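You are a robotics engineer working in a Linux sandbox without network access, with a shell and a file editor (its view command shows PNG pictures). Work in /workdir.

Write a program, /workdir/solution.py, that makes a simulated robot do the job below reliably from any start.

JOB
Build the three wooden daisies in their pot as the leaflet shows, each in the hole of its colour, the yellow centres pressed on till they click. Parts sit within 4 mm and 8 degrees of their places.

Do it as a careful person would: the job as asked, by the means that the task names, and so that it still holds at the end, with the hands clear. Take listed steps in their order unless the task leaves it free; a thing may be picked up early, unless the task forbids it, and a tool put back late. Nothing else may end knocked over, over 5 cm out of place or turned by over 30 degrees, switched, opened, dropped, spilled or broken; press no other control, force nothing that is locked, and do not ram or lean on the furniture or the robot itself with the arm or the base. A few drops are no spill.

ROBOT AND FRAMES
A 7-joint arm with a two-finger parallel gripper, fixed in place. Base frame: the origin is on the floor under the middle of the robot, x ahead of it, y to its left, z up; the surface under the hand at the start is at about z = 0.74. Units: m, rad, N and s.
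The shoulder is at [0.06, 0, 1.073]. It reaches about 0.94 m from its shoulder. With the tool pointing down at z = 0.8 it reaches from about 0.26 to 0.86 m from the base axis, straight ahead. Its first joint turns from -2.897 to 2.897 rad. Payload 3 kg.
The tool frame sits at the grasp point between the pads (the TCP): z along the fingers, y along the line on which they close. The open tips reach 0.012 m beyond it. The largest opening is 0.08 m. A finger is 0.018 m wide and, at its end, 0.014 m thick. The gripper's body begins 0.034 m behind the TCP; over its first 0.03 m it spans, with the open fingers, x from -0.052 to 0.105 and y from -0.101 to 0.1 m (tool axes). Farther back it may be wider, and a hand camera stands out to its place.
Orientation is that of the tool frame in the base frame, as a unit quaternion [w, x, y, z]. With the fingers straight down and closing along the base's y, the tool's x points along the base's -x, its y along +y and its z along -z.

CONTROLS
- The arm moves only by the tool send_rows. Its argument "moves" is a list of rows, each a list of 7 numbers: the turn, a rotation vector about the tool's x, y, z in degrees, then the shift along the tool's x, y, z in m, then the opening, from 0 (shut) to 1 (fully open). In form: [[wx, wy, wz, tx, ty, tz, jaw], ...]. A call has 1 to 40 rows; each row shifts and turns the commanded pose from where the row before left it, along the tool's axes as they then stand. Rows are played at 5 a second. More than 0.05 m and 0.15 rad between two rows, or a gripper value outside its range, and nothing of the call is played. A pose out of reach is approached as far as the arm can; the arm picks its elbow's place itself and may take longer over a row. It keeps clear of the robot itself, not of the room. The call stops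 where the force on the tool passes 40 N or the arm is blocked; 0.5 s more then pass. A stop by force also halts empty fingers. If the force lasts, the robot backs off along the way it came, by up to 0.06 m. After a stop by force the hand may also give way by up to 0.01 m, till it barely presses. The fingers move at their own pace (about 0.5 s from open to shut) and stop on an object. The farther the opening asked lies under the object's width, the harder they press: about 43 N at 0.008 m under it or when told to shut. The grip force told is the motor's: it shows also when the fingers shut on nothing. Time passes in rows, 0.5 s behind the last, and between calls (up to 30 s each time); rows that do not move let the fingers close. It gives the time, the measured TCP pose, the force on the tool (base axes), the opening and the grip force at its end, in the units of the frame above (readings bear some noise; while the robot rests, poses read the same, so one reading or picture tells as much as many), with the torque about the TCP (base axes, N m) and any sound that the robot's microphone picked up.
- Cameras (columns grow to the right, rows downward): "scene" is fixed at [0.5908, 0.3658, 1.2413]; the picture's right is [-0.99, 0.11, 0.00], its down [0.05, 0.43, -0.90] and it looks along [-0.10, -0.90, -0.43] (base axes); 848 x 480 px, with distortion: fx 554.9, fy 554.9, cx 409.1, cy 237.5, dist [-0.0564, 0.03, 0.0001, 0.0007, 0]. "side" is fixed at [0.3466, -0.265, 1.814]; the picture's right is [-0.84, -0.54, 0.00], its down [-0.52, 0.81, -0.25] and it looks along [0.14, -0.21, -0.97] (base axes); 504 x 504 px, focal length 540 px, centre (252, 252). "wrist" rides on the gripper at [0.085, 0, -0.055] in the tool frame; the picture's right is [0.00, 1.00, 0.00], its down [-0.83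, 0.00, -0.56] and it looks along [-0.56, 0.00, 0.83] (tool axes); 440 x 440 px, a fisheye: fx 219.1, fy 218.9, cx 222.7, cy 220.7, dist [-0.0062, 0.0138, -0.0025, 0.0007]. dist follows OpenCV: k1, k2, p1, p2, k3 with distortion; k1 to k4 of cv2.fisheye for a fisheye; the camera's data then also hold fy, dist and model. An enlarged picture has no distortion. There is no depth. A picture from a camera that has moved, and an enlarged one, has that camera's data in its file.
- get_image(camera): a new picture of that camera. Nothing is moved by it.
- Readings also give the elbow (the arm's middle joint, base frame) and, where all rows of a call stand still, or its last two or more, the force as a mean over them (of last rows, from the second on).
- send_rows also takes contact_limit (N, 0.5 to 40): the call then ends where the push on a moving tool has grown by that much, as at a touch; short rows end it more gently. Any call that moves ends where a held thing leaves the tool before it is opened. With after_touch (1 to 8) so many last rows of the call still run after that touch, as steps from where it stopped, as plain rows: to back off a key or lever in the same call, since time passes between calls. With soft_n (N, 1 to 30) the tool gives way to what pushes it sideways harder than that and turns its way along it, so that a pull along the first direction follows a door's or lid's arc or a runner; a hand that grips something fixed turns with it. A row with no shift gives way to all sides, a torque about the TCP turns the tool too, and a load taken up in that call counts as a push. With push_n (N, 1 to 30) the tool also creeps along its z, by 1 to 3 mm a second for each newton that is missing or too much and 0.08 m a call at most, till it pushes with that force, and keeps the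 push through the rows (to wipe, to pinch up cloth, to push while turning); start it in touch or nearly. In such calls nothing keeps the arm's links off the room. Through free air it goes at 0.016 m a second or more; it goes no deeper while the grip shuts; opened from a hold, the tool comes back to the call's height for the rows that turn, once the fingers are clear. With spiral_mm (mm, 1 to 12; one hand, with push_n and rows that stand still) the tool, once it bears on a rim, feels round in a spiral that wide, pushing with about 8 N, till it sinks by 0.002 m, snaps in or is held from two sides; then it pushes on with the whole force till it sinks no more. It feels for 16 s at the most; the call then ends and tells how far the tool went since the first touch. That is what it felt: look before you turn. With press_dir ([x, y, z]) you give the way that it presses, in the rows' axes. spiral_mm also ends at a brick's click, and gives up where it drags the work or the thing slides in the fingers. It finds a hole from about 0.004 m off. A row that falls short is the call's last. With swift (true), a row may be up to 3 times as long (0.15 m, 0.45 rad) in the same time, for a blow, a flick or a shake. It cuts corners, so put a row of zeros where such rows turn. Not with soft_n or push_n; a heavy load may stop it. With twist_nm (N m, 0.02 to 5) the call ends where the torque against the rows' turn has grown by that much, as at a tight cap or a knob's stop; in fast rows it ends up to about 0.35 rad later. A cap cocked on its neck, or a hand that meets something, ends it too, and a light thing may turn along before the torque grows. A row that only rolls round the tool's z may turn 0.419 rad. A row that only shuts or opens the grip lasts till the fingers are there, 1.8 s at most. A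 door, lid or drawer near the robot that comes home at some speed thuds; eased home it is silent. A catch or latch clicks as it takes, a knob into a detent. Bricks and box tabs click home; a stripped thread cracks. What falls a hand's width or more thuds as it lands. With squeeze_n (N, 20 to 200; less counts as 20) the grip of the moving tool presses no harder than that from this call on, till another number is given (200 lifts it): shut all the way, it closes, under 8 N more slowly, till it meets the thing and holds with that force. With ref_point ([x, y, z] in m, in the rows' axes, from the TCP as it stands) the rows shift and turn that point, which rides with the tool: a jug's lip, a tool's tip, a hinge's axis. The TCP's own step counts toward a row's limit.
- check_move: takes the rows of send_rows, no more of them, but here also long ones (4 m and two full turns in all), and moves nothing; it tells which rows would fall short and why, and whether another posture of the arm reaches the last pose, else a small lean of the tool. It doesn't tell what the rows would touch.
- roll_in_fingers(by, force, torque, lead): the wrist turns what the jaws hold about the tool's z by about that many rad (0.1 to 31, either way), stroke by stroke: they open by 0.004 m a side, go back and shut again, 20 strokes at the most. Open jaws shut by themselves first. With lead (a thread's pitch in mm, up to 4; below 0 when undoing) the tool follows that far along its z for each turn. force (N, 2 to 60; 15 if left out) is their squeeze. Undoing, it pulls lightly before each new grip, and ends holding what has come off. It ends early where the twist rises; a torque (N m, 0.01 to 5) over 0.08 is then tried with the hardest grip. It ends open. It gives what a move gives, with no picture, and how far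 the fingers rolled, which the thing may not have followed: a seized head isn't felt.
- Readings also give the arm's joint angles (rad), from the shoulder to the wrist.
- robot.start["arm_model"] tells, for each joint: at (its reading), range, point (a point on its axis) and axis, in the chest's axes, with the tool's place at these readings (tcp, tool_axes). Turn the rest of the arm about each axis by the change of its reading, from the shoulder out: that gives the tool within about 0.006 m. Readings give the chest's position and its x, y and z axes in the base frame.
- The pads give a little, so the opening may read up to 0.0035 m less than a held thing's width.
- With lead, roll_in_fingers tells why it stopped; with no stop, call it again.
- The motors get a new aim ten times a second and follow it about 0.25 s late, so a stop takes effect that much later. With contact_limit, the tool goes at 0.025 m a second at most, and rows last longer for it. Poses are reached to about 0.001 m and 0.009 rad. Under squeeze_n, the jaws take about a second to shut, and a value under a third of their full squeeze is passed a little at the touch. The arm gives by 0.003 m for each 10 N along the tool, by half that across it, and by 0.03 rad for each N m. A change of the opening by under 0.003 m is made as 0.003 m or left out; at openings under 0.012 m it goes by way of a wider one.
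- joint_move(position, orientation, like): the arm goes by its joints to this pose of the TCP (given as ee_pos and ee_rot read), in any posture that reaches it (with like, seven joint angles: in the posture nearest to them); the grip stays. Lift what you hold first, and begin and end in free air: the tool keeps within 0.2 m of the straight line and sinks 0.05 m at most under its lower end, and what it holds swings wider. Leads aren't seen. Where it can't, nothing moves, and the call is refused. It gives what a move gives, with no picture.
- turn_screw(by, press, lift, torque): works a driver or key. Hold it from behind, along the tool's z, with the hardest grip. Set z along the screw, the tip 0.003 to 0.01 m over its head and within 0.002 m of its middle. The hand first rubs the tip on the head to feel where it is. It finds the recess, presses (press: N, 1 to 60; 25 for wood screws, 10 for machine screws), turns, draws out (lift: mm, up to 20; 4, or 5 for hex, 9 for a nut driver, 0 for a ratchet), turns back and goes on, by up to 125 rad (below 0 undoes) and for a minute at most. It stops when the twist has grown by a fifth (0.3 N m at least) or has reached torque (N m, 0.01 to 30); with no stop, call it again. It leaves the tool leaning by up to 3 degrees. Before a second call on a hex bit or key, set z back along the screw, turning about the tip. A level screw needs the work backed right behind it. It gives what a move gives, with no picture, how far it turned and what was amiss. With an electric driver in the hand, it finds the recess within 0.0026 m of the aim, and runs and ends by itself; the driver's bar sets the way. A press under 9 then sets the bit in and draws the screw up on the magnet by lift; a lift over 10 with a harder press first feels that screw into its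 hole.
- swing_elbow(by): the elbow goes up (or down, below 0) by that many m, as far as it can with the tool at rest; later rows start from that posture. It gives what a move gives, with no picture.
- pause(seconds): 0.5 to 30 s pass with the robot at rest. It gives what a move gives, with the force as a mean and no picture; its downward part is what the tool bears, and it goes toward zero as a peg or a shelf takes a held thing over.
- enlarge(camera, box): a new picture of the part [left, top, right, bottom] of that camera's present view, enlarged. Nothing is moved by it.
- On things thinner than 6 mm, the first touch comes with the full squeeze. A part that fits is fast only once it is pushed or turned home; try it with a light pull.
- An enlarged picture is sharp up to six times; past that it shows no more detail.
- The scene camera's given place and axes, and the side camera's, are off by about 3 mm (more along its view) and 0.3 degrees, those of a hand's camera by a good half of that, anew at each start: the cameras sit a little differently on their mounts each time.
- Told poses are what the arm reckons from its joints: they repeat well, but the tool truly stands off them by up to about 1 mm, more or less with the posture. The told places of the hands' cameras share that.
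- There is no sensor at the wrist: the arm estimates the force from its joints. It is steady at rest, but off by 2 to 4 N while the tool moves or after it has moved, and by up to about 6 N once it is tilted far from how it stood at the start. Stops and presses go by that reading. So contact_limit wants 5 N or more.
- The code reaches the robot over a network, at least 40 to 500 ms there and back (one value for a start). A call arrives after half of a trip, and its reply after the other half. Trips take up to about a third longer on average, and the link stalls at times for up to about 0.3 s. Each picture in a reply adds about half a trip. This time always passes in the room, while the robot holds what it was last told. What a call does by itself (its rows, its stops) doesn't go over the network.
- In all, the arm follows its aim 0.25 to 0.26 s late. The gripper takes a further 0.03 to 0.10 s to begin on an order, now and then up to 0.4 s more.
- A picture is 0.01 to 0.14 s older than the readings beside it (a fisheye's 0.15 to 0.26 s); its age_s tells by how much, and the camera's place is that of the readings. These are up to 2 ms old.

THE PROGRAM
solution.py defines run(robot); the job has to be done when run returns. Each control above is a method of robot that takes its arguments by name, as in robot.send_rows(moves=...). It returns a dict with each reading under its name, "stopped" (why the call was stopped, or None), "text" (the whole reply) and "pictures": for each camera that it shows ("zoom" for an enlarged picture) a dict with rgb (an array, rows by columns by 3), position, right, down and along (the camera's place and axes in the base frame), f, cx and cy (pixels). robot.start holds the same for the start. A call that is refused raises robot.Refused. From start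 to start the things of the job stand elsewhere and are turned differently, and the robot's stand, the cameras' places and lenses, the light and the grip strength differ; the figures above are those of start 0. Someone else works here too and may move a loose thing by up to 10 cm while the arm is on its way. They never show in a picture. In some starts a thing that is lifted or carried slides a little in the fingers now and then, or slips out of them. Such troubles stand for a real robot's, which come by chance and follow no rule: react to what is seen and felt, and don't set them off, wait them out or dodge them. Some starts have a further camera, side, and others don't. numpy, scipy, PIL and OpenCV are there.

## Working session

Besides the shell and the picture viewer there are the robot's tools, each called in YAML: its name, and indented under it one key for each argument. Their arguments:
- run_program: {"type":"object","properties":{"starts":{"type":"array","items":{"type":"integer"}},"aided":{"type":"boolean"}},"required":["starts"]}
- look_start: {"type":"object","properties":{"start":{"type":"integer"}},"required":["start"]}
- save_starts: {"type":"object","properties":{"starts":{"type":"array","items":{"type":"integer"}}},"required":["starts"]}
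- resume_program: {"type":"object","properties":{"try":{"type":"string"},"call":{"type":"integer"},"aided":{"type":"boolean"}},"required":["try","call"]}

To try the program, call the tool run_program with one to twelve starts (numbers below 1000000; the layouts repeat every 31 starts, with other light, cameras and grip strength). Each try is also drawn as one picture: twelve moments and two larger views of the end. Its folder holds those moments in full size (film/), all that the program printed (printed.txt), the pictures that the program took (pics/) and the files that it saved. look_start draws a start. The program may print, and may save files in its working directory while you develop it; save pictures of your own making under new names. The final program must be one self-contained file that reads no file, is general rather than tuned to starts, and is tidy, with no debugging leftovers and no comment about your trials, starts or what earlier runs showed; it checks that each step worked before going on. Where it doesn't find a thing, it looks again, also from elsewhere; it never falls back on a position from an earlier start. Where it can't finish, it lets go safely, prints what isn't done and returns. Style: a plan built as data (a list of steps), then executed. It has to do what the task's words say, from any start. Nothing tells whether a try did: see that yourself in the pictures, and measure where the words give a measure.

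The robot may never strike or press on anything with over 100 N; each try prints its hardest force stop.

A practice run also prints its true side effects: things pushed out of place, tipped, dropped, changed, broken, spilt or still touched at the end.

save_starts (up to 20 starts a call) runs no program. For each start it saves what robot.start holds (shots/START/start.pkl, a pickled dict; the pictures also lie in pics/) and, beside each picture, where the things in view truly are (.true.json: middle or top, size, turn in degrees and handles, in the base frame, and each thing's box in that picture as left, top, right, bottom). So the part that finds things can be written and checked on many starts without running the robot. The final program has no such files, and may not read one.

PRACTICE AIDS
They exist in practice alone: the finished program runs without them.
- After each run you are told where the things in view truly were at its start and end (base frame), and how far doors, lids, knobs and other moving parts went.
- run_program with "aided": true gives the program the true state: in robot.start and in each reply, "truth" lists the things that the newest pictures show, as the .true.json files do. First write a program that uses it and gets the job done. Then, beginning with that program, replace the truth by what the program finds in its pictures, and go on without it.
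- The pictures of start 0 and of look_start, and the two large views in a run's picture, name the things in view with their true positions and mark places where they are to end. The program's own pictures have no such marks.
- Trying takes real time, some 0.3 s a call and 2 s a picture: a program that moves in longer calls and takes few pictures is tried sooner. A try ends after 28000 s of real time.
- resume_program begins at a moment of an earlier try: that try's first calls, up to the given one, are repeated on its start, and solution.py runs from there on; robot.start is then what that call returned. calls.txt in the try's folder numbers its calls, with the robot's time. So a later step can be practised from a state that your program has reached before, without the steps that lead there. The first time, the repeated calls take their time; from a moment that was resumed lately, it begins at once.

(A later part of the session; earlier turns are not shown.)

run_program:
  starts: [93,94,95,96,97,98]
  aided: true

```text
start 93: the program ran to its end; ended at 1362 s after 711 calls; force stops 0; side effects: none; picture: runs/033_start93/film.png
truly, at the start (base frame, m): short stem middle [0.65, -0.481, 0.804], turned -135.0 degrees; leaf sleeve middle [0.623, -0.452, 0.762], turned 70.0 degrees; large blue bloom middle [0.602, -0.562, 0.756], turned -153.0 degrees; medium stem middle [0.7, -0.431, 0.818], turned -135.0 degrees; leaf sleeve middle [0.56, -0.44, 0.762], turned 81.0 degrees; large pink bloom middle [0.224, -0.735, 0.756], turned -83.0 degrees; small white bloom middle [0.35, -0.619, 0.759], turned -135.0 degrees; long stem middle [0.749, -0.382, 0.833], turned -135.0 degrees; leaf sleeve middle [0.807, -0.347, 0.762], turned -148.0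 degrees; large white bloom middle [0.324, -0.828, 0.756], turned -177.0 degrees; small pink bloom middle [0.29, -0.679, 0.759], turned -135.0 degrees; daisy centre middle [0.502, -0.332, 0.756], turned -135.0 degrees; daisy centre middle [0.551, -0.283, 0.756], turned -135.0 degrees; daisy centre middle [0.463, -0.153, 0.747], turned -117.0 degrees; daisy pot middle [0.46, -0.502, 0.777], turned -135.0 degrees; daisy work board middle [0.474, -0.516, 0.756], turned -135.0 degrees
truly, at the end (base frame, m): short stem middle [0.42, -0.513, 0.832], turned -165.0 degrees; leaf sleeve middle [0.471, -0.463, 0.818], turned -75.0 degrees; large blue bloom middle [0.42, -0.513, 0.867], turned -171.0 degrees; medium stem middle [0.47, -0.464, 0.846], turned -150.0 degrees; leaf sleeve middle [0.488, -0.53, 0.818], turned 163.0 degrees; large pink bloom middle [0.47, -0.464, 0.887], turned -135.0 degrees; small white bloom middle [0.47, -0.464, 0.898], turned 135.0 degrees; long stem middle [0.488, -0.53, 0.861], turned -150.0 degrees; leaf sleeve middle [0.42, -0.513, 0.818], turned -135.0 degrees; large white bloom middle [0.488, -0.53, 0.917], turned 81.0 degrees; small pink bloom middle [0.488, -0.531, 0.928], turned -89.0 degrees; daisy centre middle [0.47, -0.464, 0.91], turned -179.0 degrees; daisy centre middle [0.42, -0.513, 0.882], turned -12.0 degrees; daisy centre middle [0.488, -0.53, 0.94], turned -129.0 degrees; daisy pot middle [0.459, -0.502, 0.777], turned -135.0 degrees; daisy work board middle [0.474, -0.516, 0.756], turned -135.0 degrees
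mount the leaf sleeve of the blue daisy: the leaf sleeve is not where it was
SABOTAGE drop leaf sleeve [ 0.53 -0.48  0.94]
mount the leaf sleeve of the pink daisy: the arm stopped on its way: the held thing left the tool
mount the leaf sleeve of the pink daisy: the leaf sleeve is not where it was
shove leaf sleeve 53
mount the leaf sleeve of the pink daisy: the leaf sleeve is not where it was
shove leaf sleeve 71
SABOTAGE spin leaf sleeve -22
shove leaf sleeve 36
shove leaf sleeve 37
shove leaf sleeve 49
SABOTAGE spin large blue bloom 16
SABOTAGE spin large white bloom -16
SABOTAGE spin small pink bloom -18
SABOTAGE drop yellow centre [ 0.5  -0.35  0.88]
mount the yellow centre of the pink daisy: the arm stopped on its way: the held thing left the tool
The three daisies are built.

start 94: the program ran to its end; ended at 893 s after 637 calls; force stops 0; side effects: none; picture: runs/033_start94/film.png
truly, at the start (base frame, m): short stem middle [0.8, 0.22, 0.804], turned -90.0 degrees; leaf sleeve middle [0.799, 0.064, 0.762], turned -68.0 degrees; large blue bloom middle [0.82, -0.136, 0.756], turned -32.0 degrees; medium stem middle [0.8, 0.29, 0.818], turned -90.0 degrees; leaf sleeve middle [0.759, 0.287, 0.762], turned -100.0 degrees; large pink bloom middle [0.7, -0.297, 0.756], turned 173.0 degrees; small white bloom middle [0.685, -0.09, 0.759], turned -90.0 degrees; long stem middle [0.8, 0.36, 0.833], turned -90.0 degrees; leaf sleeve middle [0.691, 0.325, 0.762], turned -105.0 degrees; large white bloom middle [0.818, -0.292, 0.756], turned 85.0 degrees; small pink bloom middle [0.685, -0.175, 0.759], turned -90.0 degrees; daisy centre middle [0.59, 0.22, 0.756], turned -90.0 degrees; daisy centre middle [0.599, 0.309, 0.756], turned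 -153.0 degrees; daisy centre middle [0.488, 0.351, 0.749], turned -92.0 degrees; daisy pot middle [0.68, 0.07, 0.777], turned -90.0 degrees; daisy work board middle [0.7, 0.07, 0.756], turned -90.0 degrees
truly, at the end (base frame, m): short stem middle [0.66, 0.035, 0.832], turned -106.0 degrees; leaf sleeve middle [0.66, 0.035, 0.818], turned 89.0 degrees; large blue bloom middle [0.66, 0.035, 0.867], turned 53.0 degrees; medium stem middle [0.66, 0.105, 0.846], turned -151.0 degrees; leaf sleeve middle [0.721, 0.07, 0.818], turned -150.0 degrees; large pink bloom middle [0.66, 0.105, 0.887], turned -163.0 degrees; small white bloom middle [0.66, 0.105, 0.898], turned -135.0 degrees; long stem middle [0.72, 0.07, 0.861], turned 135.0 degrees; leaf sleeve middle [0.66, 0.106, 0.818], turned 147.0 degrees; large white bloom middle [0.719, 0.069, 0.917], turned -18.0 degrees; small pink bloom middle [0.719, 0.069, 0.928], turned -90.0 degrees; daisy centre middle [0.66, 0.105, 0.91], turned -117.0 degrees; daisy centre middle [0.66, 0.035, 0.882], turned -52.0 degrees; daisy centre middle [0.719, 0.069, 0.94], turned 167.0 degrees; daisy pot middle [0.68, 0.07, 0.777], turned -90.0 degrees; daisy work board middle [0.7, 0.07, 0.756], turned -90.0 degrees
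SABOTAGE drop leaf sleeve [0.69 0.31 0.8 ]
mount the leaf sleeve of the blue daisy: the arm stopped on its way: the held thing left the tool
SABOTAGE drop leaf sleeve [0.68 0.23 0.81]
mount the leaf sleeve of the white daisy: the arm stopped on its way: the held thing left the tool
SABOTAGE drop large blue bloom [ 0.73 -0.1   0.81]
mount the large blue bloom of the blue daisy: the arm stopped on its way: the held thing left the tool
SABOTAGE spin large pink bloom -12
SABOTAGE drop large pink bloom [ 0.7  -0.29  0.79]
mount the large pink bloom of the pink daisy: the arm stopped on its way: the held thing left the tool
SABOTAGE drop small pink bloom [ 0.68 -0.14  0.83]
mount the small pink bloom of the white daisy: the arm stopped on its way: the held thing left the tool
The three daisies are built.

start 95: the program ran to its end; ended at 820 s after 610 calls; force stops 0; side effects: none; picture: runs/033_start95/film.png
truly, at the start (base frame, m): short stem middle [0.75, 0.07, 0.804], turned -90.0 degrees; leaf sleeve middle [0.745, -0.043, 0.762], turned 61.0 degrees; large blue bloom middle [0.762, -0.206, 0.756], turned 158.0 degrees; medium stem middle [0.75, 0.14, 0.818], turned -90.0 degrees; leaf sleeve middle [0.64, 0.14, 0.762], turned 0.0 degrees; large pink bloom middle [0.616, -0.394, 0.756], turned -93.0 degrees; small white bloom middle [0.635, -0.24, 0.759], turned -90.0 degrees; long stem middle [0.75, 0.21, 0.833], turned -90.0 degrees; leaf sleeve middle [0.808, 0.181, 0.762], turned 109.0 degrees; large white bloom middle [0.699, -0.402, 0.756], turned 27.0 degrees; small pink bloom middle [0.635, -0.325, 0.759], turned -90.0 degrees; daisy centre middle [0.538, -0.224, 0.756], turned -47.0 degrees; daisy centre middle [0.441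, 0.206, 0.748], turned 73.0 degrees; daisy centre middle [0.338, 0.105, 0.747], turned -17.0 degrees
truly, at the end (base frame, m): short stem middle [0.61, -0.115, 0.832], turned 165.0 degrees; leaf sleeve middle [0.61, -0.045, 0.818], turned 150.0 degrees; large blue bloom middle [0.61, -0.114, 0.867], turned 162.0 degrees; medium stem middle [0.61, -0.045, 0.846], turned -179.0 degrees; leaf sleeve middle [0.609, -0.115, 0.818], turned 90.0 degrees; large pink bloom middle [0.61, -0.045, 0.887], turned -90.0 degrees; small white bloom middle [0.61, -0.045, 0.898], turned -134.0 degrees; long stem middle [0.67, -0.08, 0.861], turned -92.0 degrees; leaf sleeve middle [0.67, -0.08, 0.818], turned -150.0 degrees; large white bloom middle [0.67, -0.079, 0.917], turned 54.0 degrees; small pink bloom middle [0.67, -0.079, 0.928], turned -45.0 degrees; daisy centre middle [0.61, -0.115, 0.882], turned 118.0 degrees; daisy centre middle [0.67, -0.08, 0.94], turned 3.0 degrees; daisy centre middle [0.61, -0.045, 0.91], turned -27.0 degrees; daisy pot middle [0.63, -0.08, 0.777], turned -90.0 degrees; daisy work board middle [0.65, -0.08, 0.756], turned -90.0 degrees
SABOTAGE drop white stem [0.69 0.14 0.91]
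mount the white stem of the white daisy: the arm stopped on its way: the held thing left the tool
mount the white stem of the white daisy: the hole does not show
SABOTAGE drop leaf sleeve [0.72 0.12 0.81]
mount the leaf sleeve of the blue daisy: the arm stopped on its way: the held thing left the tool
SABOTAGE spin leaf sleeve 26
SABOTAGE drop large blue bloom [ 0.75 -0.2   0.8 ]
mount the large blue bloom of the blue daisy: the arm stopped on its way: the held thing left the tool
SABOTAGE spin small white bloom -9
SABOTAGE spin small pink bloom -14
mount the yellow centre of the white daisy: the yellow centre lies otherwise than it seemed
mount the yellow centre of the white daisy: the yellow centre lies otherwise than it seemed
The three daisies are built.

start 96: the program ran to its end; ended at 903 s after 501 calls; force stops 0; side effects: none; picture: runs/033_start96/film.png
truly, at the start (base frame, m): short stem middle [0.75, 0.27, 0.804], turned -90.0 degrees; leaf sleeve middle [0.705, 0.273, 0.762], turned -57.0 degrees; large blue bloom middle [0.767, 0.106, 0.756], turned -146.0 degrees; medium stem middle [0.75, 0.34, 0.818], turned -90.0 degrees; leaf sleeve middle [0.625, 0.324, 0.762], turned -101.0 degrees; large pink bloom middle [0.69, -0.186, 0.756], turned -83.0 degrees; small white bloom middle [0.635, -0.04, 0.759], turned -90.0 degrees; long stem middle [0.75, 0.41, 0.833], turned -90.0 degrees; leaf sleeve middle [0.64, 0.459, 0.762], turned 16.0 degrees; large white bloom middle [0.682, -0.299, 0.752], turned -4.0 degrees; small pink bloom middle [0.635, -0.125, 0.759], turned -90.0 degrees; daisy centre middle [0.509, 0.083, 0.756], turned -128.0 degrees; daisy centre middle [0.53, 0.355, 0.756], turned 31.0 degrees; daisy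 centre middle [0.372, 0.303, 0.747], turned -115.0 degrees; daisy pot middle [0.63, 0.12, 0.777], turned -90.0 degrees; daisy work board middle [0.65, 0.12, 0.756], turned -90.0 degrees
truly, at the end (base frame, m): short stem middle [0.61, 0.085, 0.832], turned -91.0 degrees; leaf sleeve middle [0.633, 0.122, 0.818], turned -21.0 degrees; large blue bloom middle [0.523, -0.02, 0.756], turned -150.0 degrees; medium stem middle [0.61, 0.155, 0.846], turned -150.0 degrees; leaf sleeve middle [0.609, 0.154, 0.818], turned -28.0 degrees; large pink bloom middle [0.69, -0.186, 0.756], turned -83.0 degrees; small white bloom middle [0.635, -0.04, 0.759], turned -90.0 degrees; long stem middle [0.67, 0.12, 0.861], turned 135.0 degrees; leaf sleeve middle [0.61, 0.085, 0.818], turned 90.0 degrees; large white bloom middle [0.682, -0.301, 0.748], turned -5.0 degrees; small pink bloom middle [0.635, -0.125, 0.759], turned -90.0 degrees; daisy centre middle [0.509, 0.083, 0.756], turned -127.0 degrees; daisy centre middle [0.53, 0.355, 0.756], turned 31.0 degrees; daisy centre middle [0.372, 0.303, 0.747], turned -115.0 degrees; daisy pot middle [0.63, 0.12, 0.777], turned -90.0 degrees; daisy work board middle [0.65, 0.12, 0.756], turned -90.0 degrees
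SABOTAGE drop leaf sleeve [0.57 0.14 0.94]
mount the leaf sleeve of the blue daisy: the arm stopped on its way: the held thing left the tool
SABOTAGE spin leaf sleeve 11
SABOTAGE drop leaf sleeve [0.64 0.12 0.96]
mount the leaf sleeve of the pink daisy: the arm stopped on its way: the held thing left the tool
SABOTAGE spin leaf sleeve -18
shove leaf sleeve 0
mount the leaf sleeve of the white daisy: no leaf sleeve can be reached
shove leaf sleeve 0
mount the leaf sleeve of the white daisy: no leaf sleeve can be reached
shove leaf sleeve 0
mount the leaf sleeve of the white daisy: no leaf sleeve can be reached
shove leaf sleeve 0
mount the leaf sleeve of the white daisy: no leaf sleeve can be reached
shove leaf sleeve 0
mount the leaf sleeve of the white daisy: no leaf sleeve can be reached
shove leaf sleeve 0
mount the leaf sleeve of the white daisy: no leaf sleeve can be reached
shove leaf sleeve 0
mount the leaf sleeve of the white daisy: no leaf sleeve can be reached
shove leaf sleeve 0
mount the leaf sleeve of the white daisy: no leaf sleeve can be reached
shove leaf sleeve 0
mount the leaf sleeve of the white daisy: no leaf sleeve can be reached
shove leaf sleeve 0
mount the leaf sleeve of the white daisy: no leaf sleeve can be reached
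Not done: mount the leaf sleeve of the white daisy; align the leaf sleeve of the white daisy; mount the large blue bloom of the blue daisy; align the large blue bloom of the blue daisy; mount the large pink bloom of the pink daisy; align the large pink bloom of the pink daisy; mount the large white bloom of the white daisy; align the large white bloom of the white daisy; mount the small white bloom of the pink daisy; align the small white bloom of the pink daisy; mount the small pink bloom of the white daisy; align the small pink bloom of the white daisy; mount the yellow centre of the blue daisy; press the yellow centre of the blue daisy; mount the yellow centre of the pink daisy; press the yellow centre of the pink daisy; mount the yellow centre of the white daisy; press the yellow centre of the white daisy; align the leaf sleeve of the blue daisy; align the leaf sleeve of the pink daisy; align the leaf sleeve of the white daisy; inspect; withdraw

start 97: the program ran to its end; ended at 1980 s after 1127 calls; force stops 0; side effects: none; picture: runs/033_start97/film.png
truly, at the start (base frame, m): short stem middle [0.75, 0.22, 0.804], turned -90.0 degrees; leaf sleeve middle [0.789, 0.095, 0.762], turned 12.0 degrees; large blue bloom middle [0.76, 0.014, 0.756], turned -37.0 degrees; medium stem middle [0.75, 0.29, 0.818], turned -90.0 degrees; leaf sleeve middle [0.694, 0.243, 0.762], turned -82.0 degrees; large pink bloom middle [0.656, -0.301, 0.756], turned -119.0 degrees; small white bloom middle [0.635, -0.09, 0.759], turned -90.0 degrees; long stem middle [0.75, 0.36, 0.833], turned -90.0 degrees; leaf sleeve middle [0.799, 0.353, 0.762], turned -24.0 degrees; large white bloom middle [0.754, -0.177, 0.756], turned 138.0 degrees; small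 pink bloom middle [0.635, -0.175, 0.759], turned -90.0 degrees; daisy centre middle [0.54, 0.22, 0.756], turned -90.0 degrees; daisy centre middle [0.497, 0.306, 0.756], turned -154.0 degrees; daisy centre middle [0.561, 0.435, 0.756], turned -84.0 degrees
truly, at the end (base frame, m): short stem middle [0.609, 0.036, 0.832], turned 103.0 degrees; leaf sleeve middle [0.609, 0.036, 0.818], turned -86.0 degrees; large blue bloom middle [0.609, 0.037, 0.867], turned -126.0 degrees; medium stem middle [0.609, 0.105, 0.846], turned -165.0 degrees; leaf sleeve middle [0.609, 0.106, 0.818], turned -31.0 degrees; large pink bloom middle [0.609, 0.105, 0.887], turned -90.0 degrees; small white bloom middle [0.609, 0.105, 0.898], turned -135.0 degrees; long stem middle [0.667, 0.067, 0.861], turned -75.0 degrees; leaf sleeve middle [0.669, 0.069, 0.818], turned -157.0 degrees; large white bloom middle [0.664, 0.064, 0.917], turned -125.0 degrees; small pink bloom middle [0.641, 0.091, 0.809], turned -82.0 degrees; daisy centre middle [0.54, 0.22, 0.756], turned -90.0 degrees; daisy centre middle [0.497, 0.306, 0.756], turned -154.0 degrees; daisy centre middle [0.561, 0.435, 0.756], turned -84.0 degrees; daisy pot middle [0.63, 0.07, 0.777], turned -90.0 degrees; daisy work board middle [0.65, 0.07, 0.756], turned -90.0 degrees
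truly, parts that move: light switch rocker turns from -7 (shut) to 7 (open) degrees: 7 at the start, 7 to 7 on the way, 7 at the end
mount the blue stem of the blue daisy: the arm stopped on its way: the held thing left the tool
mount the blue stem of the blue daisy: the blue stem is not where it was
SABOTAGE drop pink stem [0.63 0.22 0.89]
mount the pink stem of the pink daisy: the arm stopped on its way: the held thing left the tool
mount the pink stem of the pink daisy: the pink stem has slid in the fingers
mount the leaf sleeve of the blue daisy: the leaf sleeve is not where it was
SABOTAGE drop leaf sleeve [0.78 0.34 0.81]
mount the leaf sleeve of the blue daisy: the arm stopped on its way: the held thing left the tool
SABOTAGE spin leaf sleeve 22
mount the leaf sleeve of the pink daisy: the leaf sleeve has slid in the fingers
shove leaf sleeve 44
SABOTAGE drop leaf sleeve [0.6  0.01 0.94]
mount the leaf sleeve of the white daisy: the arm stopped on its way: the held thing left the tool
SABOTAGE spin small pink bloom -8
SABOTAGE drop small pink bloom [0.63 0.05 0.97]
mount the small pink bloom of the white daisy: the arm stopped on its way: the held thing left the tool
shove small pink bloom 0
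mount the small pink bloom of the white daisy: no small pink bloom can be reached
shove small pink bloom 0
mount the small pink bloom of the white daisy: no small pink bloom can be reached
shove small pink bloom 1
shove small pink bloom 1
shove small pink bloom 0
mount the small pink bloom of the white daisy: no small pink bloom can be reached
shove small pink bloom 2
shove small pink bloom 2
mount the small pink bloom of the white daisy: no small pink bloom can be found
shove small pink bloom 2
mount the small pink bloom of the white daisy: no small pink bloom can be found
mount the small pink bloom of the white daisy: the small pink bloom is not where it was
mount the small pink bloom of the white daisy: no small pink bloom can be found
mount the small pink bloom of the white daisy: no small pink bloom can be found
mount the small pink bloom of the white daisy: no small pink bloom can be found
Not done: mount the small pink bloom of the white daisy; align the small pink bloom of the white daisy; mount the yellow centre of the blue daisy; press the yellow centre of the blue daisy; mount the yellow centre of the pink daisy; press the yellow centre of the pink daisy; mount the yellow centre of the white daisy; press the yellow centre of the white daisy; align the leaf sleeve of the blue daisy; align the leaf sleeve of the pink daisy; align the leaf sleeve of the white daisy; inspect; withdraw

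start 98: the program ran to its end; ended at 897 s after 657 calls; force stops 0; side effects: none; picture: runs/033_start98/film.png
truly, at the start (base frame, m): short stem middle [0.8, 0.27, 0.804], turned -90.0 degrees; leaf sleeve middle [0.74, 0.247, 0.762], turned -5.0 degrees; large blue bloom middle [0.805, -0.052, 0.756], turned -136.0 degrees; medium stem middle [0.8, 0.34, 0.818], turned -90.0 degrees; leaf sleeve middle [0.69, 0.34, 0.762], turned 0.0 degrees; large pink bloom middle [0.82, -0.134, 0.756], turned 17.0 degrees; small white bloom middle [0.685, -0.04, 0.759], turned -90.0 degrees; long stem middle [0.8, 0.41, 0.833], turned -90.0 degrees; leaf sleeve middle [0.731, 0.456, 0.762], turned -147.0 degrees; large white bloom middle [0.682, -0.24, 0.756], turned 81.0 degrees; small pink bloom middle [0.685, -0.125, 0.759], turned -90.0 degrees; daisy centre middle [0.573, -0.038, 0.756], turned 129.0 degrees; daisy centre middle [0.557, 0.361, 0.756], turned -90.0 degrees; daisy centre middle [0.462, 0.371, 0.747], turned 90.0 degrees; daisy pot middle [0.68, 0.12, 0.777], turned -90.0 degrees
truly, at the end (base frame, m): short stem middle [0.66, 0.085, 0.832], turned -165.0 degrees; leaf sleeve middle [0.66, 0.155, 0.818], turned 151.0 degrees; large blue bloom middle [0.66, 0.085, 0.867], turned -18.0 degrees; medium stem middle [0.66, 0.155, 0.846], turned -89.0 degrees; leaf sleeve middle [0.719, 0.12, 0.818], turned 28.0 degrees; large pink bloom middle [0.66, 0.155, 0.887], turned 90.0 degrees; small white bloom middle [0.66, 0.155, 0.898], turned -45.0 degrees; long stem middle [0.72, 0.12, 0.861], turned 135.0 degrees; leaf sleeve middle [0.66, 0.086, 0.818], turned -89.0 degrees; large white bloom middle [0.72, 0.12, 0.917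], turned 126.0 degrees; small pink bloom middle [0.72, 0.12, 0.928], turned -90.0 degrees; daisy centre middle [0.66, 0.155, 0.91], turned 127.0 degrees; daisy centre middle [0.66, 0.085, 0.882], turned 13.0 degrees; daisy centre middle [0.72, 0.12, 0.94], turned 87.0 degrees; daisy pot middle [0.68, 0.12, 0.777], turned -90.0 degrees; daisy work board middle [0.7, 0.12, 0.756], turned -90.0 degrees
mount the leaf sleeve of the blue daisy: the leaf sleeve has slid in the fingers
mount the leaf sleeve of the blue daisy: the leaf sleeve has to be taken another way
SABOTAGE drop leaf sleeve [0.61 0.17 0.91]
mount the leaf sleeve of the pink daisy: the arm stopped on its way: the held thing left the tool
SABOTAGE spin leaf sleeve 18
SABOTAGE drop leaf sleeve [0.61 0.17 0.9 ]
mount the leaf sleeve of the white daisy: the arm stopped on its way: the held thing left the tool
shove leaf sleeve 32
SABOTAGE spin large blue bloom -9
SABOTAGE spin small pink bloom 14
mount the yellow centre of the pink daisy: the yellow centre lies otherwise than it seemed
The three daisies are built.
```

```bash
cd /workdir && ls && ls dev && wc -l dev/p*.py && cat dev/build.sh && cat dev/p1_geom.py
```

```text
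dev
dev_v1
dev_v2
dev_v3
dev_v4
dev_v5
dev_v6
dev_v7
ed.py
lg.sh
mont.py
mt.py
pics
runs
shots
solution.py
start0
t_79.py
t_80.py
t_81.py
t_ch.py
t_dist.py
t_f2.py
t_flip.py
t_hold.py
t_hold2.py
t_hold3.py
t_id.py
t_idall.py
t_leaf.py
t_lp.py
t_mc.py
t_mc2.py
t_mc3.py
t_miss.py
t_nudge.py
t_r.py
t_rest.py
t_sc.py
t_sh.py
t_sh2.py
t_sl.py
t_wh.py
t_wp.py
t_wp2.py
tab.py
base.py
build.sh
dbg.py
e1.py
e2.py
e3.py
e4.py
e5.py
e6.py
e7.py
e8.py
lib.py
opt.py
p1_geom.py
p2_vision.py
p3_plan.py
p4_robot.py
p5_look.py
p6_job.py
reg.py
res.py
sab.py
t1.py
t2.py
t3.py
vis.py
   363 dev/p1_geom.py
   221 dev/p2_vision.py
   290 dev/p3_plan.py
   393 dev/p4_robot.py
   188 dev/p5_look.py
   801 dev/p6_job.py
  2256 total
#!/bin/bash
# usage: dev/build.sh [dbg] [extra file]
cd /workdir; cat dev/p[0-9]*.py $2 > solution.py; [ "$1" = dbg ] && cat dev/reg.py dev/dbg.py >> solution.py; python3 -c "import ast;ast.parse(open('solution.py').read())"; wc -l solution.py
"""Build the three wooden daisies in their pot, in the leaflet's order.

Every part is found by laying its drawing over the hand camera's pictures.
Grasps and paths are chosen against a model of the hand, the forearm and the
things on the table.  The job itself is the list PLAN near the end.
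"""
import functools
import itertools
from dataclasses import dataclass, field, replace

import cv2
import numpy as np
from scipy.ndimage import maximum_filter1d
from scipy.spatial import ConvexHull
from scipy.spatial.transform import Rotation

MM = 0.001
DEG = np.pi / 180
UP = np.array([0.0, 0.0, 1.0])
TABLE_Z = 0.74


# ---------------------------------------------------------------- geometry

def pose(place=(0, 0, 0), axes=None):
    T = np.eye(4)
    T[:3, 3] = place
    if axes is not None:
        T[:3, :3] = axes
    return T


def turn(vector):
    return cv2.Rodrigues(np.asarray(vector, float))[0]


def turn_between(A, B):
    """Rotation vector, in A's axes, from the axes of pose A to those of B."""
    return Rotation.from_matrix(A[:3, :3].T @ B[:3, :3]).as_rotvec()


def upright(place, spin=0.0):
    return pose(place, turn(spin * UP))


def apply(T, points):
    return np.asarray(points) @ T[:3, :3].T + T[:3, 3]


def inverse(T):
    return pose(-T[:3, :3].T @ T[:3, 3], T[:3, :3].T)


def shifted(T, by):
    return pose(T[:3, 3] + by, T[:3, :3])


def rigid(axes):
    """The rotation nearest to axes that were told in a few decimals."""
    return Rotation.from_matrix(np.array(axes, float).T).as_matrix()


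def unit(v):
    return v / np.maximum(np.linalg.norm(v, axis=-1, keepdims=True), 1e-12)


def wrap(angle, period=2 * np.pi):
    return (angle + period / 2) % period - period / 2


def spin_of(T):
    return np.arctan2(T[1, 0] - T[0, 1], T[0, 0] + T[1, 1])


def lean_of(T):
    return np.arccos(np.clip(T[2, 2], -1, 1))


def bearing(vector):
    return np.arctan2(vector[1], vector[0])


def level(angle):
    return np.array([np.cos(angle), np.sin(angle), 0.0])


def circle(radius, z, count):
    return np.array([radius * level(a) + z * UP for a in np.arange(count) * 2 * np.pi / count])


class Convex:
    """A convex solid, from its corners in mm."""

    def __init__(self, corners, colour=None):
        self.hull = ConvexHull(np.asarray(corners, float) * MM)
        self.corners = self.hull.points[self.hull.vertices]
        first = np.unique(self.hull.equations.round(5) + 0.0, axis=0, return_index=True)[1]
        self.planes = self.hull.equations[first]
        self.low, self.high = self.corners.min(0), self.corners.max(0)
        self.colour = colour

    def heights(self, points):
        return points @ self.planes[:, :3].T + self.planes[:, 3]

    def distance(self, points):
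        """Signed distance, a little too small off the corners."""
        return self.heights(points).max(-1)

    def hides(self, eye, points, slack):
        """Which sight lines from the eye to the points pass deeper than slack through it."""
        a, b = self.heights(eye) + slack, self.heights(points) + slack
        cross = a / np.where(np.abs(a - b) < 1e-12, 1e-12, a - b)
        enter = np.where(a > 0, np.where(b > 0, 2.0, cross), 0.0).max(1)
        leave = np.where((a <= 0) & (b > 0), cross, 1.0).min(1)
        return enter < leave

    def edges(self, spacing):
        """Rows of point, tangent and the normals of the two faces, along all edges."""
        rows, normals = [], self.hull.equations[:, :3]
        for i, neighbours in enumerate(self.hull.neighbors):
            for k, j in enumerate(neighbours):
                if j > i and normals[i] @ normals[j] < 0.99999:
                    a, b = self.hull.points[np.delete(self.hull.simplices[i], k)]
                    count = round(np.linalg.norm(b - a) / spacing + 0.1) or int(spacing > 2 * MM)
                    rows += [(a + (b - a) * (n + 0.5) / count, unit(b - a), normals[i], normals[j])
                             for n in range(count)]
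        return np.array(rows)

    def skin(self, spacing):
        """Points all over the surface."""
        points = [self.corners]
        for a, b, c in self.hull.points[self.hull.simplices]:
            count = int(max(np.linalg.norm([b - a, c - a, c - b], axis=1)) / spacing * 2) + 1
            u, v = (m.ravel() / count for m in np.mgrid[:count + 1, :count + 1])
            points.append((a + np.outer(u, b - a) + np.outer(v, c - a))[u + v <= 1])
        points = np.vstack(points)
        first = np.unique((points / spacing).round(), axis=0, return_index=True)[1]
        return points[np.union1d(first, np.arange(len(self.corners)))]


def block(xs, ys, zs, colour=None):
    return Convex(list(itertools.product(xs, ys, zs)), colour)


def turned(profile, colour=None, at=(0, 0), sides=32):
    """A solid of revolution from (radius, z) pairs."""
    return Convex(np.vstack([circle(r, z, sides) for r, z in profile]) + [*at, 0], colour)


def rod(radius, z0, z1, at=(0, 0)):
    """A coarse prism round a cylinder."""
    return turned([(radius * 1.035, z0), (radius * 1.035, z1)], at=at, sides=12)


def rim(radius, z, colour, at=(0, 0), facing=1, hole=False):
    """The edge of a disc or of a hole on a level face, in the rows of Convex.edges."""
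    out = circle(1.0, 0.0, int(np.clip(8 * radius, 28, 120)))
    points = (out * radius + [*at, z]) * MM
    return np.stack([points, np.cross(UP, out), np.tile(facing * UP, (len(out), 1)),
                     -out if hole else out], 1), colour


class Shape:
    """What a thing looks like (pieces, rims) and the room that it takes (bulk)."""

    def __init__(self, pieces, rims=(), bulk=None, spacing=1.2 * MM):
        self.pieces, self.bulk = pieces, bulk or pieces
        groups = []
        for piece in pieces:
            rows = piece.edges(spacing)
            for other in pieces:
                if other is not piece:
                    rows = rows[other.distance(rows[:, 0]) > 0.02 * MM]
            groups.append((rows, piece.colour))
        solid = sum(len(rows) for rows, _ in groups)
        groups += rims
        self.edges = np.concatenate([rows for rows, _ in groups])
        self.colours = np.array([colour or 'any' for rows, colour in groups for _ in rows])
        self.is_rim = np.arange(len(self.edges)) >= solid
        self.corners = np.vstack([piece.corners for piece in pieces] or [self.edges[:, 0]])
        self.middle = (self.corners.min(0) + self.corners.max(0)) / 2
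        self.radius = np.linalg.norm(self.corners - self.middle, axis=1).max()


# ---------------------------------------------------------------- the kit, in mm

class Grip:
    """Where the pads can take a part.

    They are width apart and turned from the part's frame by one of the spins.  They touch it
    over the heights span, on lines that run along its axis and lie so far to the side.  The
    fingertips keep a gap from the floor.  Endwise, they close along the axis, which does only
    for laying the part down elsewhere.
    """

    def __init__(self, width, span, spins=(0,), lines=(0,), gap=1.8, cost=0.0, endwise=False):
        self.width, self.gap, self.cost, self.endwise = width * MM, gap * MM, cost, endwise
        self.span, self.lines = np.multiply(span, MM), np.multiply(lines, MM)
        self.spins, self.middle = np.multiply(spins, DEG), self.span.mean() * UP


class Kind(Shape):
    """A loose part.  Its frame has z along its axis and the origin under its foot.

    order: how many times it repeats round the axis (0: round).  rests: the leans in which it
    can be set down, each with the tips from which it still falls into that lean (degrees).
    """

    def __init__(self, name, colour, order, pieces, rims, bulk, grips, rests):
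        self.is_stem = name.endswith('stem')
        super().__init__(pieces, rims, bulk, (2.5 if self.is_stem else 1.2) * MM)
        self.name, self.colour, self.order = name, colour, order
        self.grips, self.rests = grips, rests
        self.height = self.corners[:, 2].max()
        self.skin = np.vstack([piece.skin(4 * MM) for piece in bulk])

    def spins(self):
        """The turns about the axis after which it looks the same."""
        return np.linspace(0, 2 * np.pi, self.order or 24, endpoint=False)


def stem(colour, length, tip):
    neck = length - tip
    pieces = [turned([(3.2, 0), (4, 0.8), (4, neck - 0.1), (3.9, neck)], 'green'),
              turned([(2.5, neck + 0.05), (2.5, length - 0.8), (1.7, length)], colour)]
    grips = [Grip(8, (top - 18, top), gap=1.1, cost=4.0 * (top < neck))
             for top in np.linspace(neck, 18, 2 + neck // 40)]
    kind = Kind(f'{colour} stem', 'green', 0, pieces, [], [rod(4, 0, neck), rod(2.5, neck, length)],
                grips + [Grip(5, (length - 16, length), gap=1.1, cost=5.0)], {90: (0,)})
    kind.neck = neck * MM
    kind.colours[kind.edges[:, 0, 2] > (length - 0.5) * MM] = 'any'
    return kind


def petals(count, half_outline, z0, z1, colour):
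    flat = [(x, side * y) for x, y in half_outline for side in (1, -1)]
    corners = np.array([(x, y, z) for x, y in flat for z in (z0, z1)])
    return [Convex(corners @ turn(UP * 2 * np.pi * k / count).T, colour) for k in range(count)]


def large_bloom(colour):
    pieces = petals(10, [(0, 1.0), (20.8, 5.85), (25.3, 4.2), (27, 0)], 6.2, 14, colour)
    pieces.append(turned([(8, 0), (8, 6.2)], 'green'))
    rims = [rim(2.9, 14, colour, hole=True), rim(2.9, 0, 'green', facing=-1, hole=True)]
    by_four_petals = Grip(51.4, (6, 14), lines=(-4.5, 4.5))
    by_two_tips = Grip(54, (6, 14), spins=(18,), gap=1.4, cost=4.0)
    askew = Grip(53.3, (6, 14), spins=(-9, 9), lines=(-4.5, 4.5), gap=1.4, cost=6.0)
    return Kind(f'large {colour} bloom', colour, 10, pieces, rims, [rod(26.5, 6, 14), rod(8, 0, 6)],
                [by_four_petals, by_two_tips, askew], {0: (0, 13, 26, 69)})


def small_bloom(colour):
    pieces = petals(8, [(0, 1.1), (13.6, 4.75), (16.8, 3.45), (18, 0)], 0, 8, colour)
    rims = [rim(2.9, 8, colour, hole=True), rim(2.9, 0, colour, facing=-1, hole=True)]
    return Kind(f'small {colour} bloom', colour, 8, pieces, rims, [rod(17.5, 0, 8)],
                [Grip(33.7, (0, 8), spins=(22.5,), lines=(-3.5, 3.5))], {0: (0, 13, 26)})


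def sleeve():
    root, along = np.array([7.0, 0, 5.0]), np.array([20.3, 0, 16.0])
    across, face = np.array([0, 6.4, 0]), 0.9 * np.cross(unit(along), [0, 1, 0])
    leaf = np.array([root + t * along + side * abs(np.sin(np.pi * t)) ** 0.87 * across + skin * face
                     for t in np.linspace(0, 1, 11) for side in (1, -1) for skin in (1, -1)])
    leaves = [Convex(leaf, 'green'), Convex(leaf * [-1, -1, 1], 'green')]
    tube = turned([(7.6, 0), (8, 0.4), (8, 25.6), (7.6, 26)], 'green')
    rims = [rim(4.5, 25.3, 'green', hole=True), rim(4.5, 0.7, 'green', facing=-1, hole=True)]
    by_tube = Grip(16, (11, 26), spins=range(-80, 100, 10))
    by_leaves = Grip(55.8, (17.5, 24.5), spins=(90,), cost=4.0)
    by_ends = Grip(26, (0, 26), cost=4.0, endwise=True)
    return Kind('leaf sleeve', 'green', 2, [tube] + leaves, rims, [rod(8, 0, 26)] + leaves,
                [by_tube, by_leaves, by_ends], {0: (0, 9, 18), 90: (0,)})


def centre():
    dome = turned([(8.55, 0), (9, 1), (9, 8.8), (7.4, 12.3), (4, 14.4), (0.1, 15)], 'yellow')
    rims = [rim(2.7, 0.7, 'yellow', facing=-1, hole=True)]
    return Kind('yellow centre', 'yellow', 0, [dome], rims,
                [turned([(9.3, 0), (9.3, 10), (4, 15)], sides=12)],
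                [Grip(18, (1, 9))], {0: (0, 13, 26), 90: (0,)})


KINDS = {kind.name: kind for kind in (
    stem('blue', 102, 23), stem('pink', 130, 31), stem('white', 160, 31), sleeve(),
    large_bloom('blue'), large_bloom('pink'), large_bloom('white'),
    small_bloom('white'), small_bloom('pink'), centre())}

# The pot's frame lies in the middle of its top, with the white hole toward y.
HOLES = {colour: 40 * level(angle * DEG)[:2]
         for colour, angle in (('white', 90), ('pink', 210), ('blue', 330))}
LEAF_SPINS = {'blue': 0.0, 'pink': 60 * DEG, 'white': 120 * DEG}
SPIN_WITHIN = 5 * DEG
HOLE_DEPTH = 24 * MM
POT_HEIGHT, POT_TOP_RADIUS = 56 * MM, 62 * MM
POT = Shape([], [rim(12.5, 0.3, colour, at) for colour, at in HOLES.items()]
            + [rim(4.5, 0.3, colour, at, hole=True) for colour, at in HOLES.items()]
            + [rim(59, 0, 'white', hole=True)],
            [turned([(66.5, -56), (66.5, -3), (63.5, 0)], sides=24)])

# The board's frame lies in the middle of its top, with the rack toward -x and y.
BOARD_THICKNESS, RAIL_HEIGHT = 9 * MM, 6 * MM
POT_ON_BOARD = pose((0, -20 * MM, POT_HEIGHT))
BEHIND_POT = np.array([0, 120, 50]) * MM    # where the stems and the leaflet keep the hand out
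RACK_SEATS = [np.array([x, 100, 4]) * MM for x in (-290, -220, -150)]
TABLE = block((-1200, 1200), (-500, 600), (-200, -9))
PLATE = block((-410, 410), (-170, 170), (-9, 0))
RACK = block((-308, -132), (85, 115), (0, 24))
RAILS = [block((x - 13.5, x + 13.5), (-38, 8), (0, 5.5)) for x in (160, 245)]
BOARD = Shape([PLATE, RACK], spacing=10 * MM, bulk=(
    [TABLE, PLATE, RACK] + [rod(3.5, 0, 12, (x, -10)) for x in (-290, -220, -150)]
    + [rod(2, 0, 12, (x, 85)) for x in (145, 235, 325)] + RAILS))

# The leaflet's frame lies on the table, under the middle of its lower edge.
LEAFLET_TOP = np.array([0, 148, 257])
SHEET = Convex([[x, y, 0] + k * LEAFLET_TOP for x in (-210, 210) for y in (0, 3) for k in (0, 1)],
               'white')
LEAFLET = Shape([SHEET], spacing=8 * MM,
                bulk=[SHEET, block((-210, 210), (0, 150), (0, 3))])
WALL = Convex(list(itertools.product((-900, 900), (175, 400), (0, 900))))


# ---------------------------------------------------------------- the hand, in mm

TIP_Z = 12.2 * MM
PAD_Z, PAD_HALF = 3.4 * MM, 8.8 * MM
SHUT_TIPS = np.array([9, 15]) * MM     # half their size along the tool's x and y
FULL_OPENING = 0.08
CAMERA_CORNERS = [(95, -48.5), (75, -62), (86, -79), (106, -65.5)]
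PALM = [block((-21, 21), (-104, 104), (-100, -35)),
        block((-30, 30), (-90, 108), (-135, -100)),
        rod(45, -250, -100),
        block((-52, -30), (-18, 18), (-80, -42)),
        Convex([(x, y, z) for x, z in CAMERA_CORNERS for y in (-13, 13)]),
        Convex([(x, y, z + dz) for x, z in ((82, -70), (22, -94)) for y in (-6, 6) for dz in (-6, 6)])]
FINGERS = {side: [block((-8.9, 8.9), (0, side * 15), (-5.6, 12.2)),
                  Convex([(sx * x, side * y, z) for sx in (-1, 1) for x, y, z in (
                      (9, 8.5, -5.6), (9, 19, -5.6), (10.5, 26.5, -24), (10.5, 26.5, -37),
                      (10.5, 12, -37))])] for side in (1, -1)}


def finger_marks(side):
    """The edges of an open fingertip that the hand camera sees."""
    rows = []
    for ends in (((8.75, 40.5, 10.15), (8.75, 53, 10.15)), ((8.75, 49.55, 8), (8.75, 49.55, -4.5)),
                 ((8.75, 53.85, 9), (8.75, 54.3, -4.5)), ((8, 48.15, -5.25), (-8, 48.15, -5.25)),
                 ((-8.75, 40.5, -5.05), (-8.75, 47.5, -5.05))):
        a, b = np.array(ends) * [MM, side * MM, MM]
        rows += [(a + t * (b - a), unit(b - a), (1, 0, 0), (0, side, 1))
                 for t in np.linspace(0, 1, 16)]
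    return np.array(rows, float), None


OPEN_FINGERTIPS = Shape([], [finger_marks(1), finger_marks(-1)])


def hand_solids(tool, opening):
    """The parts of the hand that can hide something, each with its pose."""
    return [(PALM[0], tool)] + [(piece, tool @ pose((0, side * opening / 2, 0)))
                                for side, pieces in FINGERS.items() for piece in pieces]


def tool_axes(heading, tilt=0.0):
    """The fingers point down, the camera looks toward the heading, and a tilt lowers it."""
    return turn(heading * UP) @ turn([0, -tilt, 0]) @ np.diag([-1.0, 1.0, -1.0])
```

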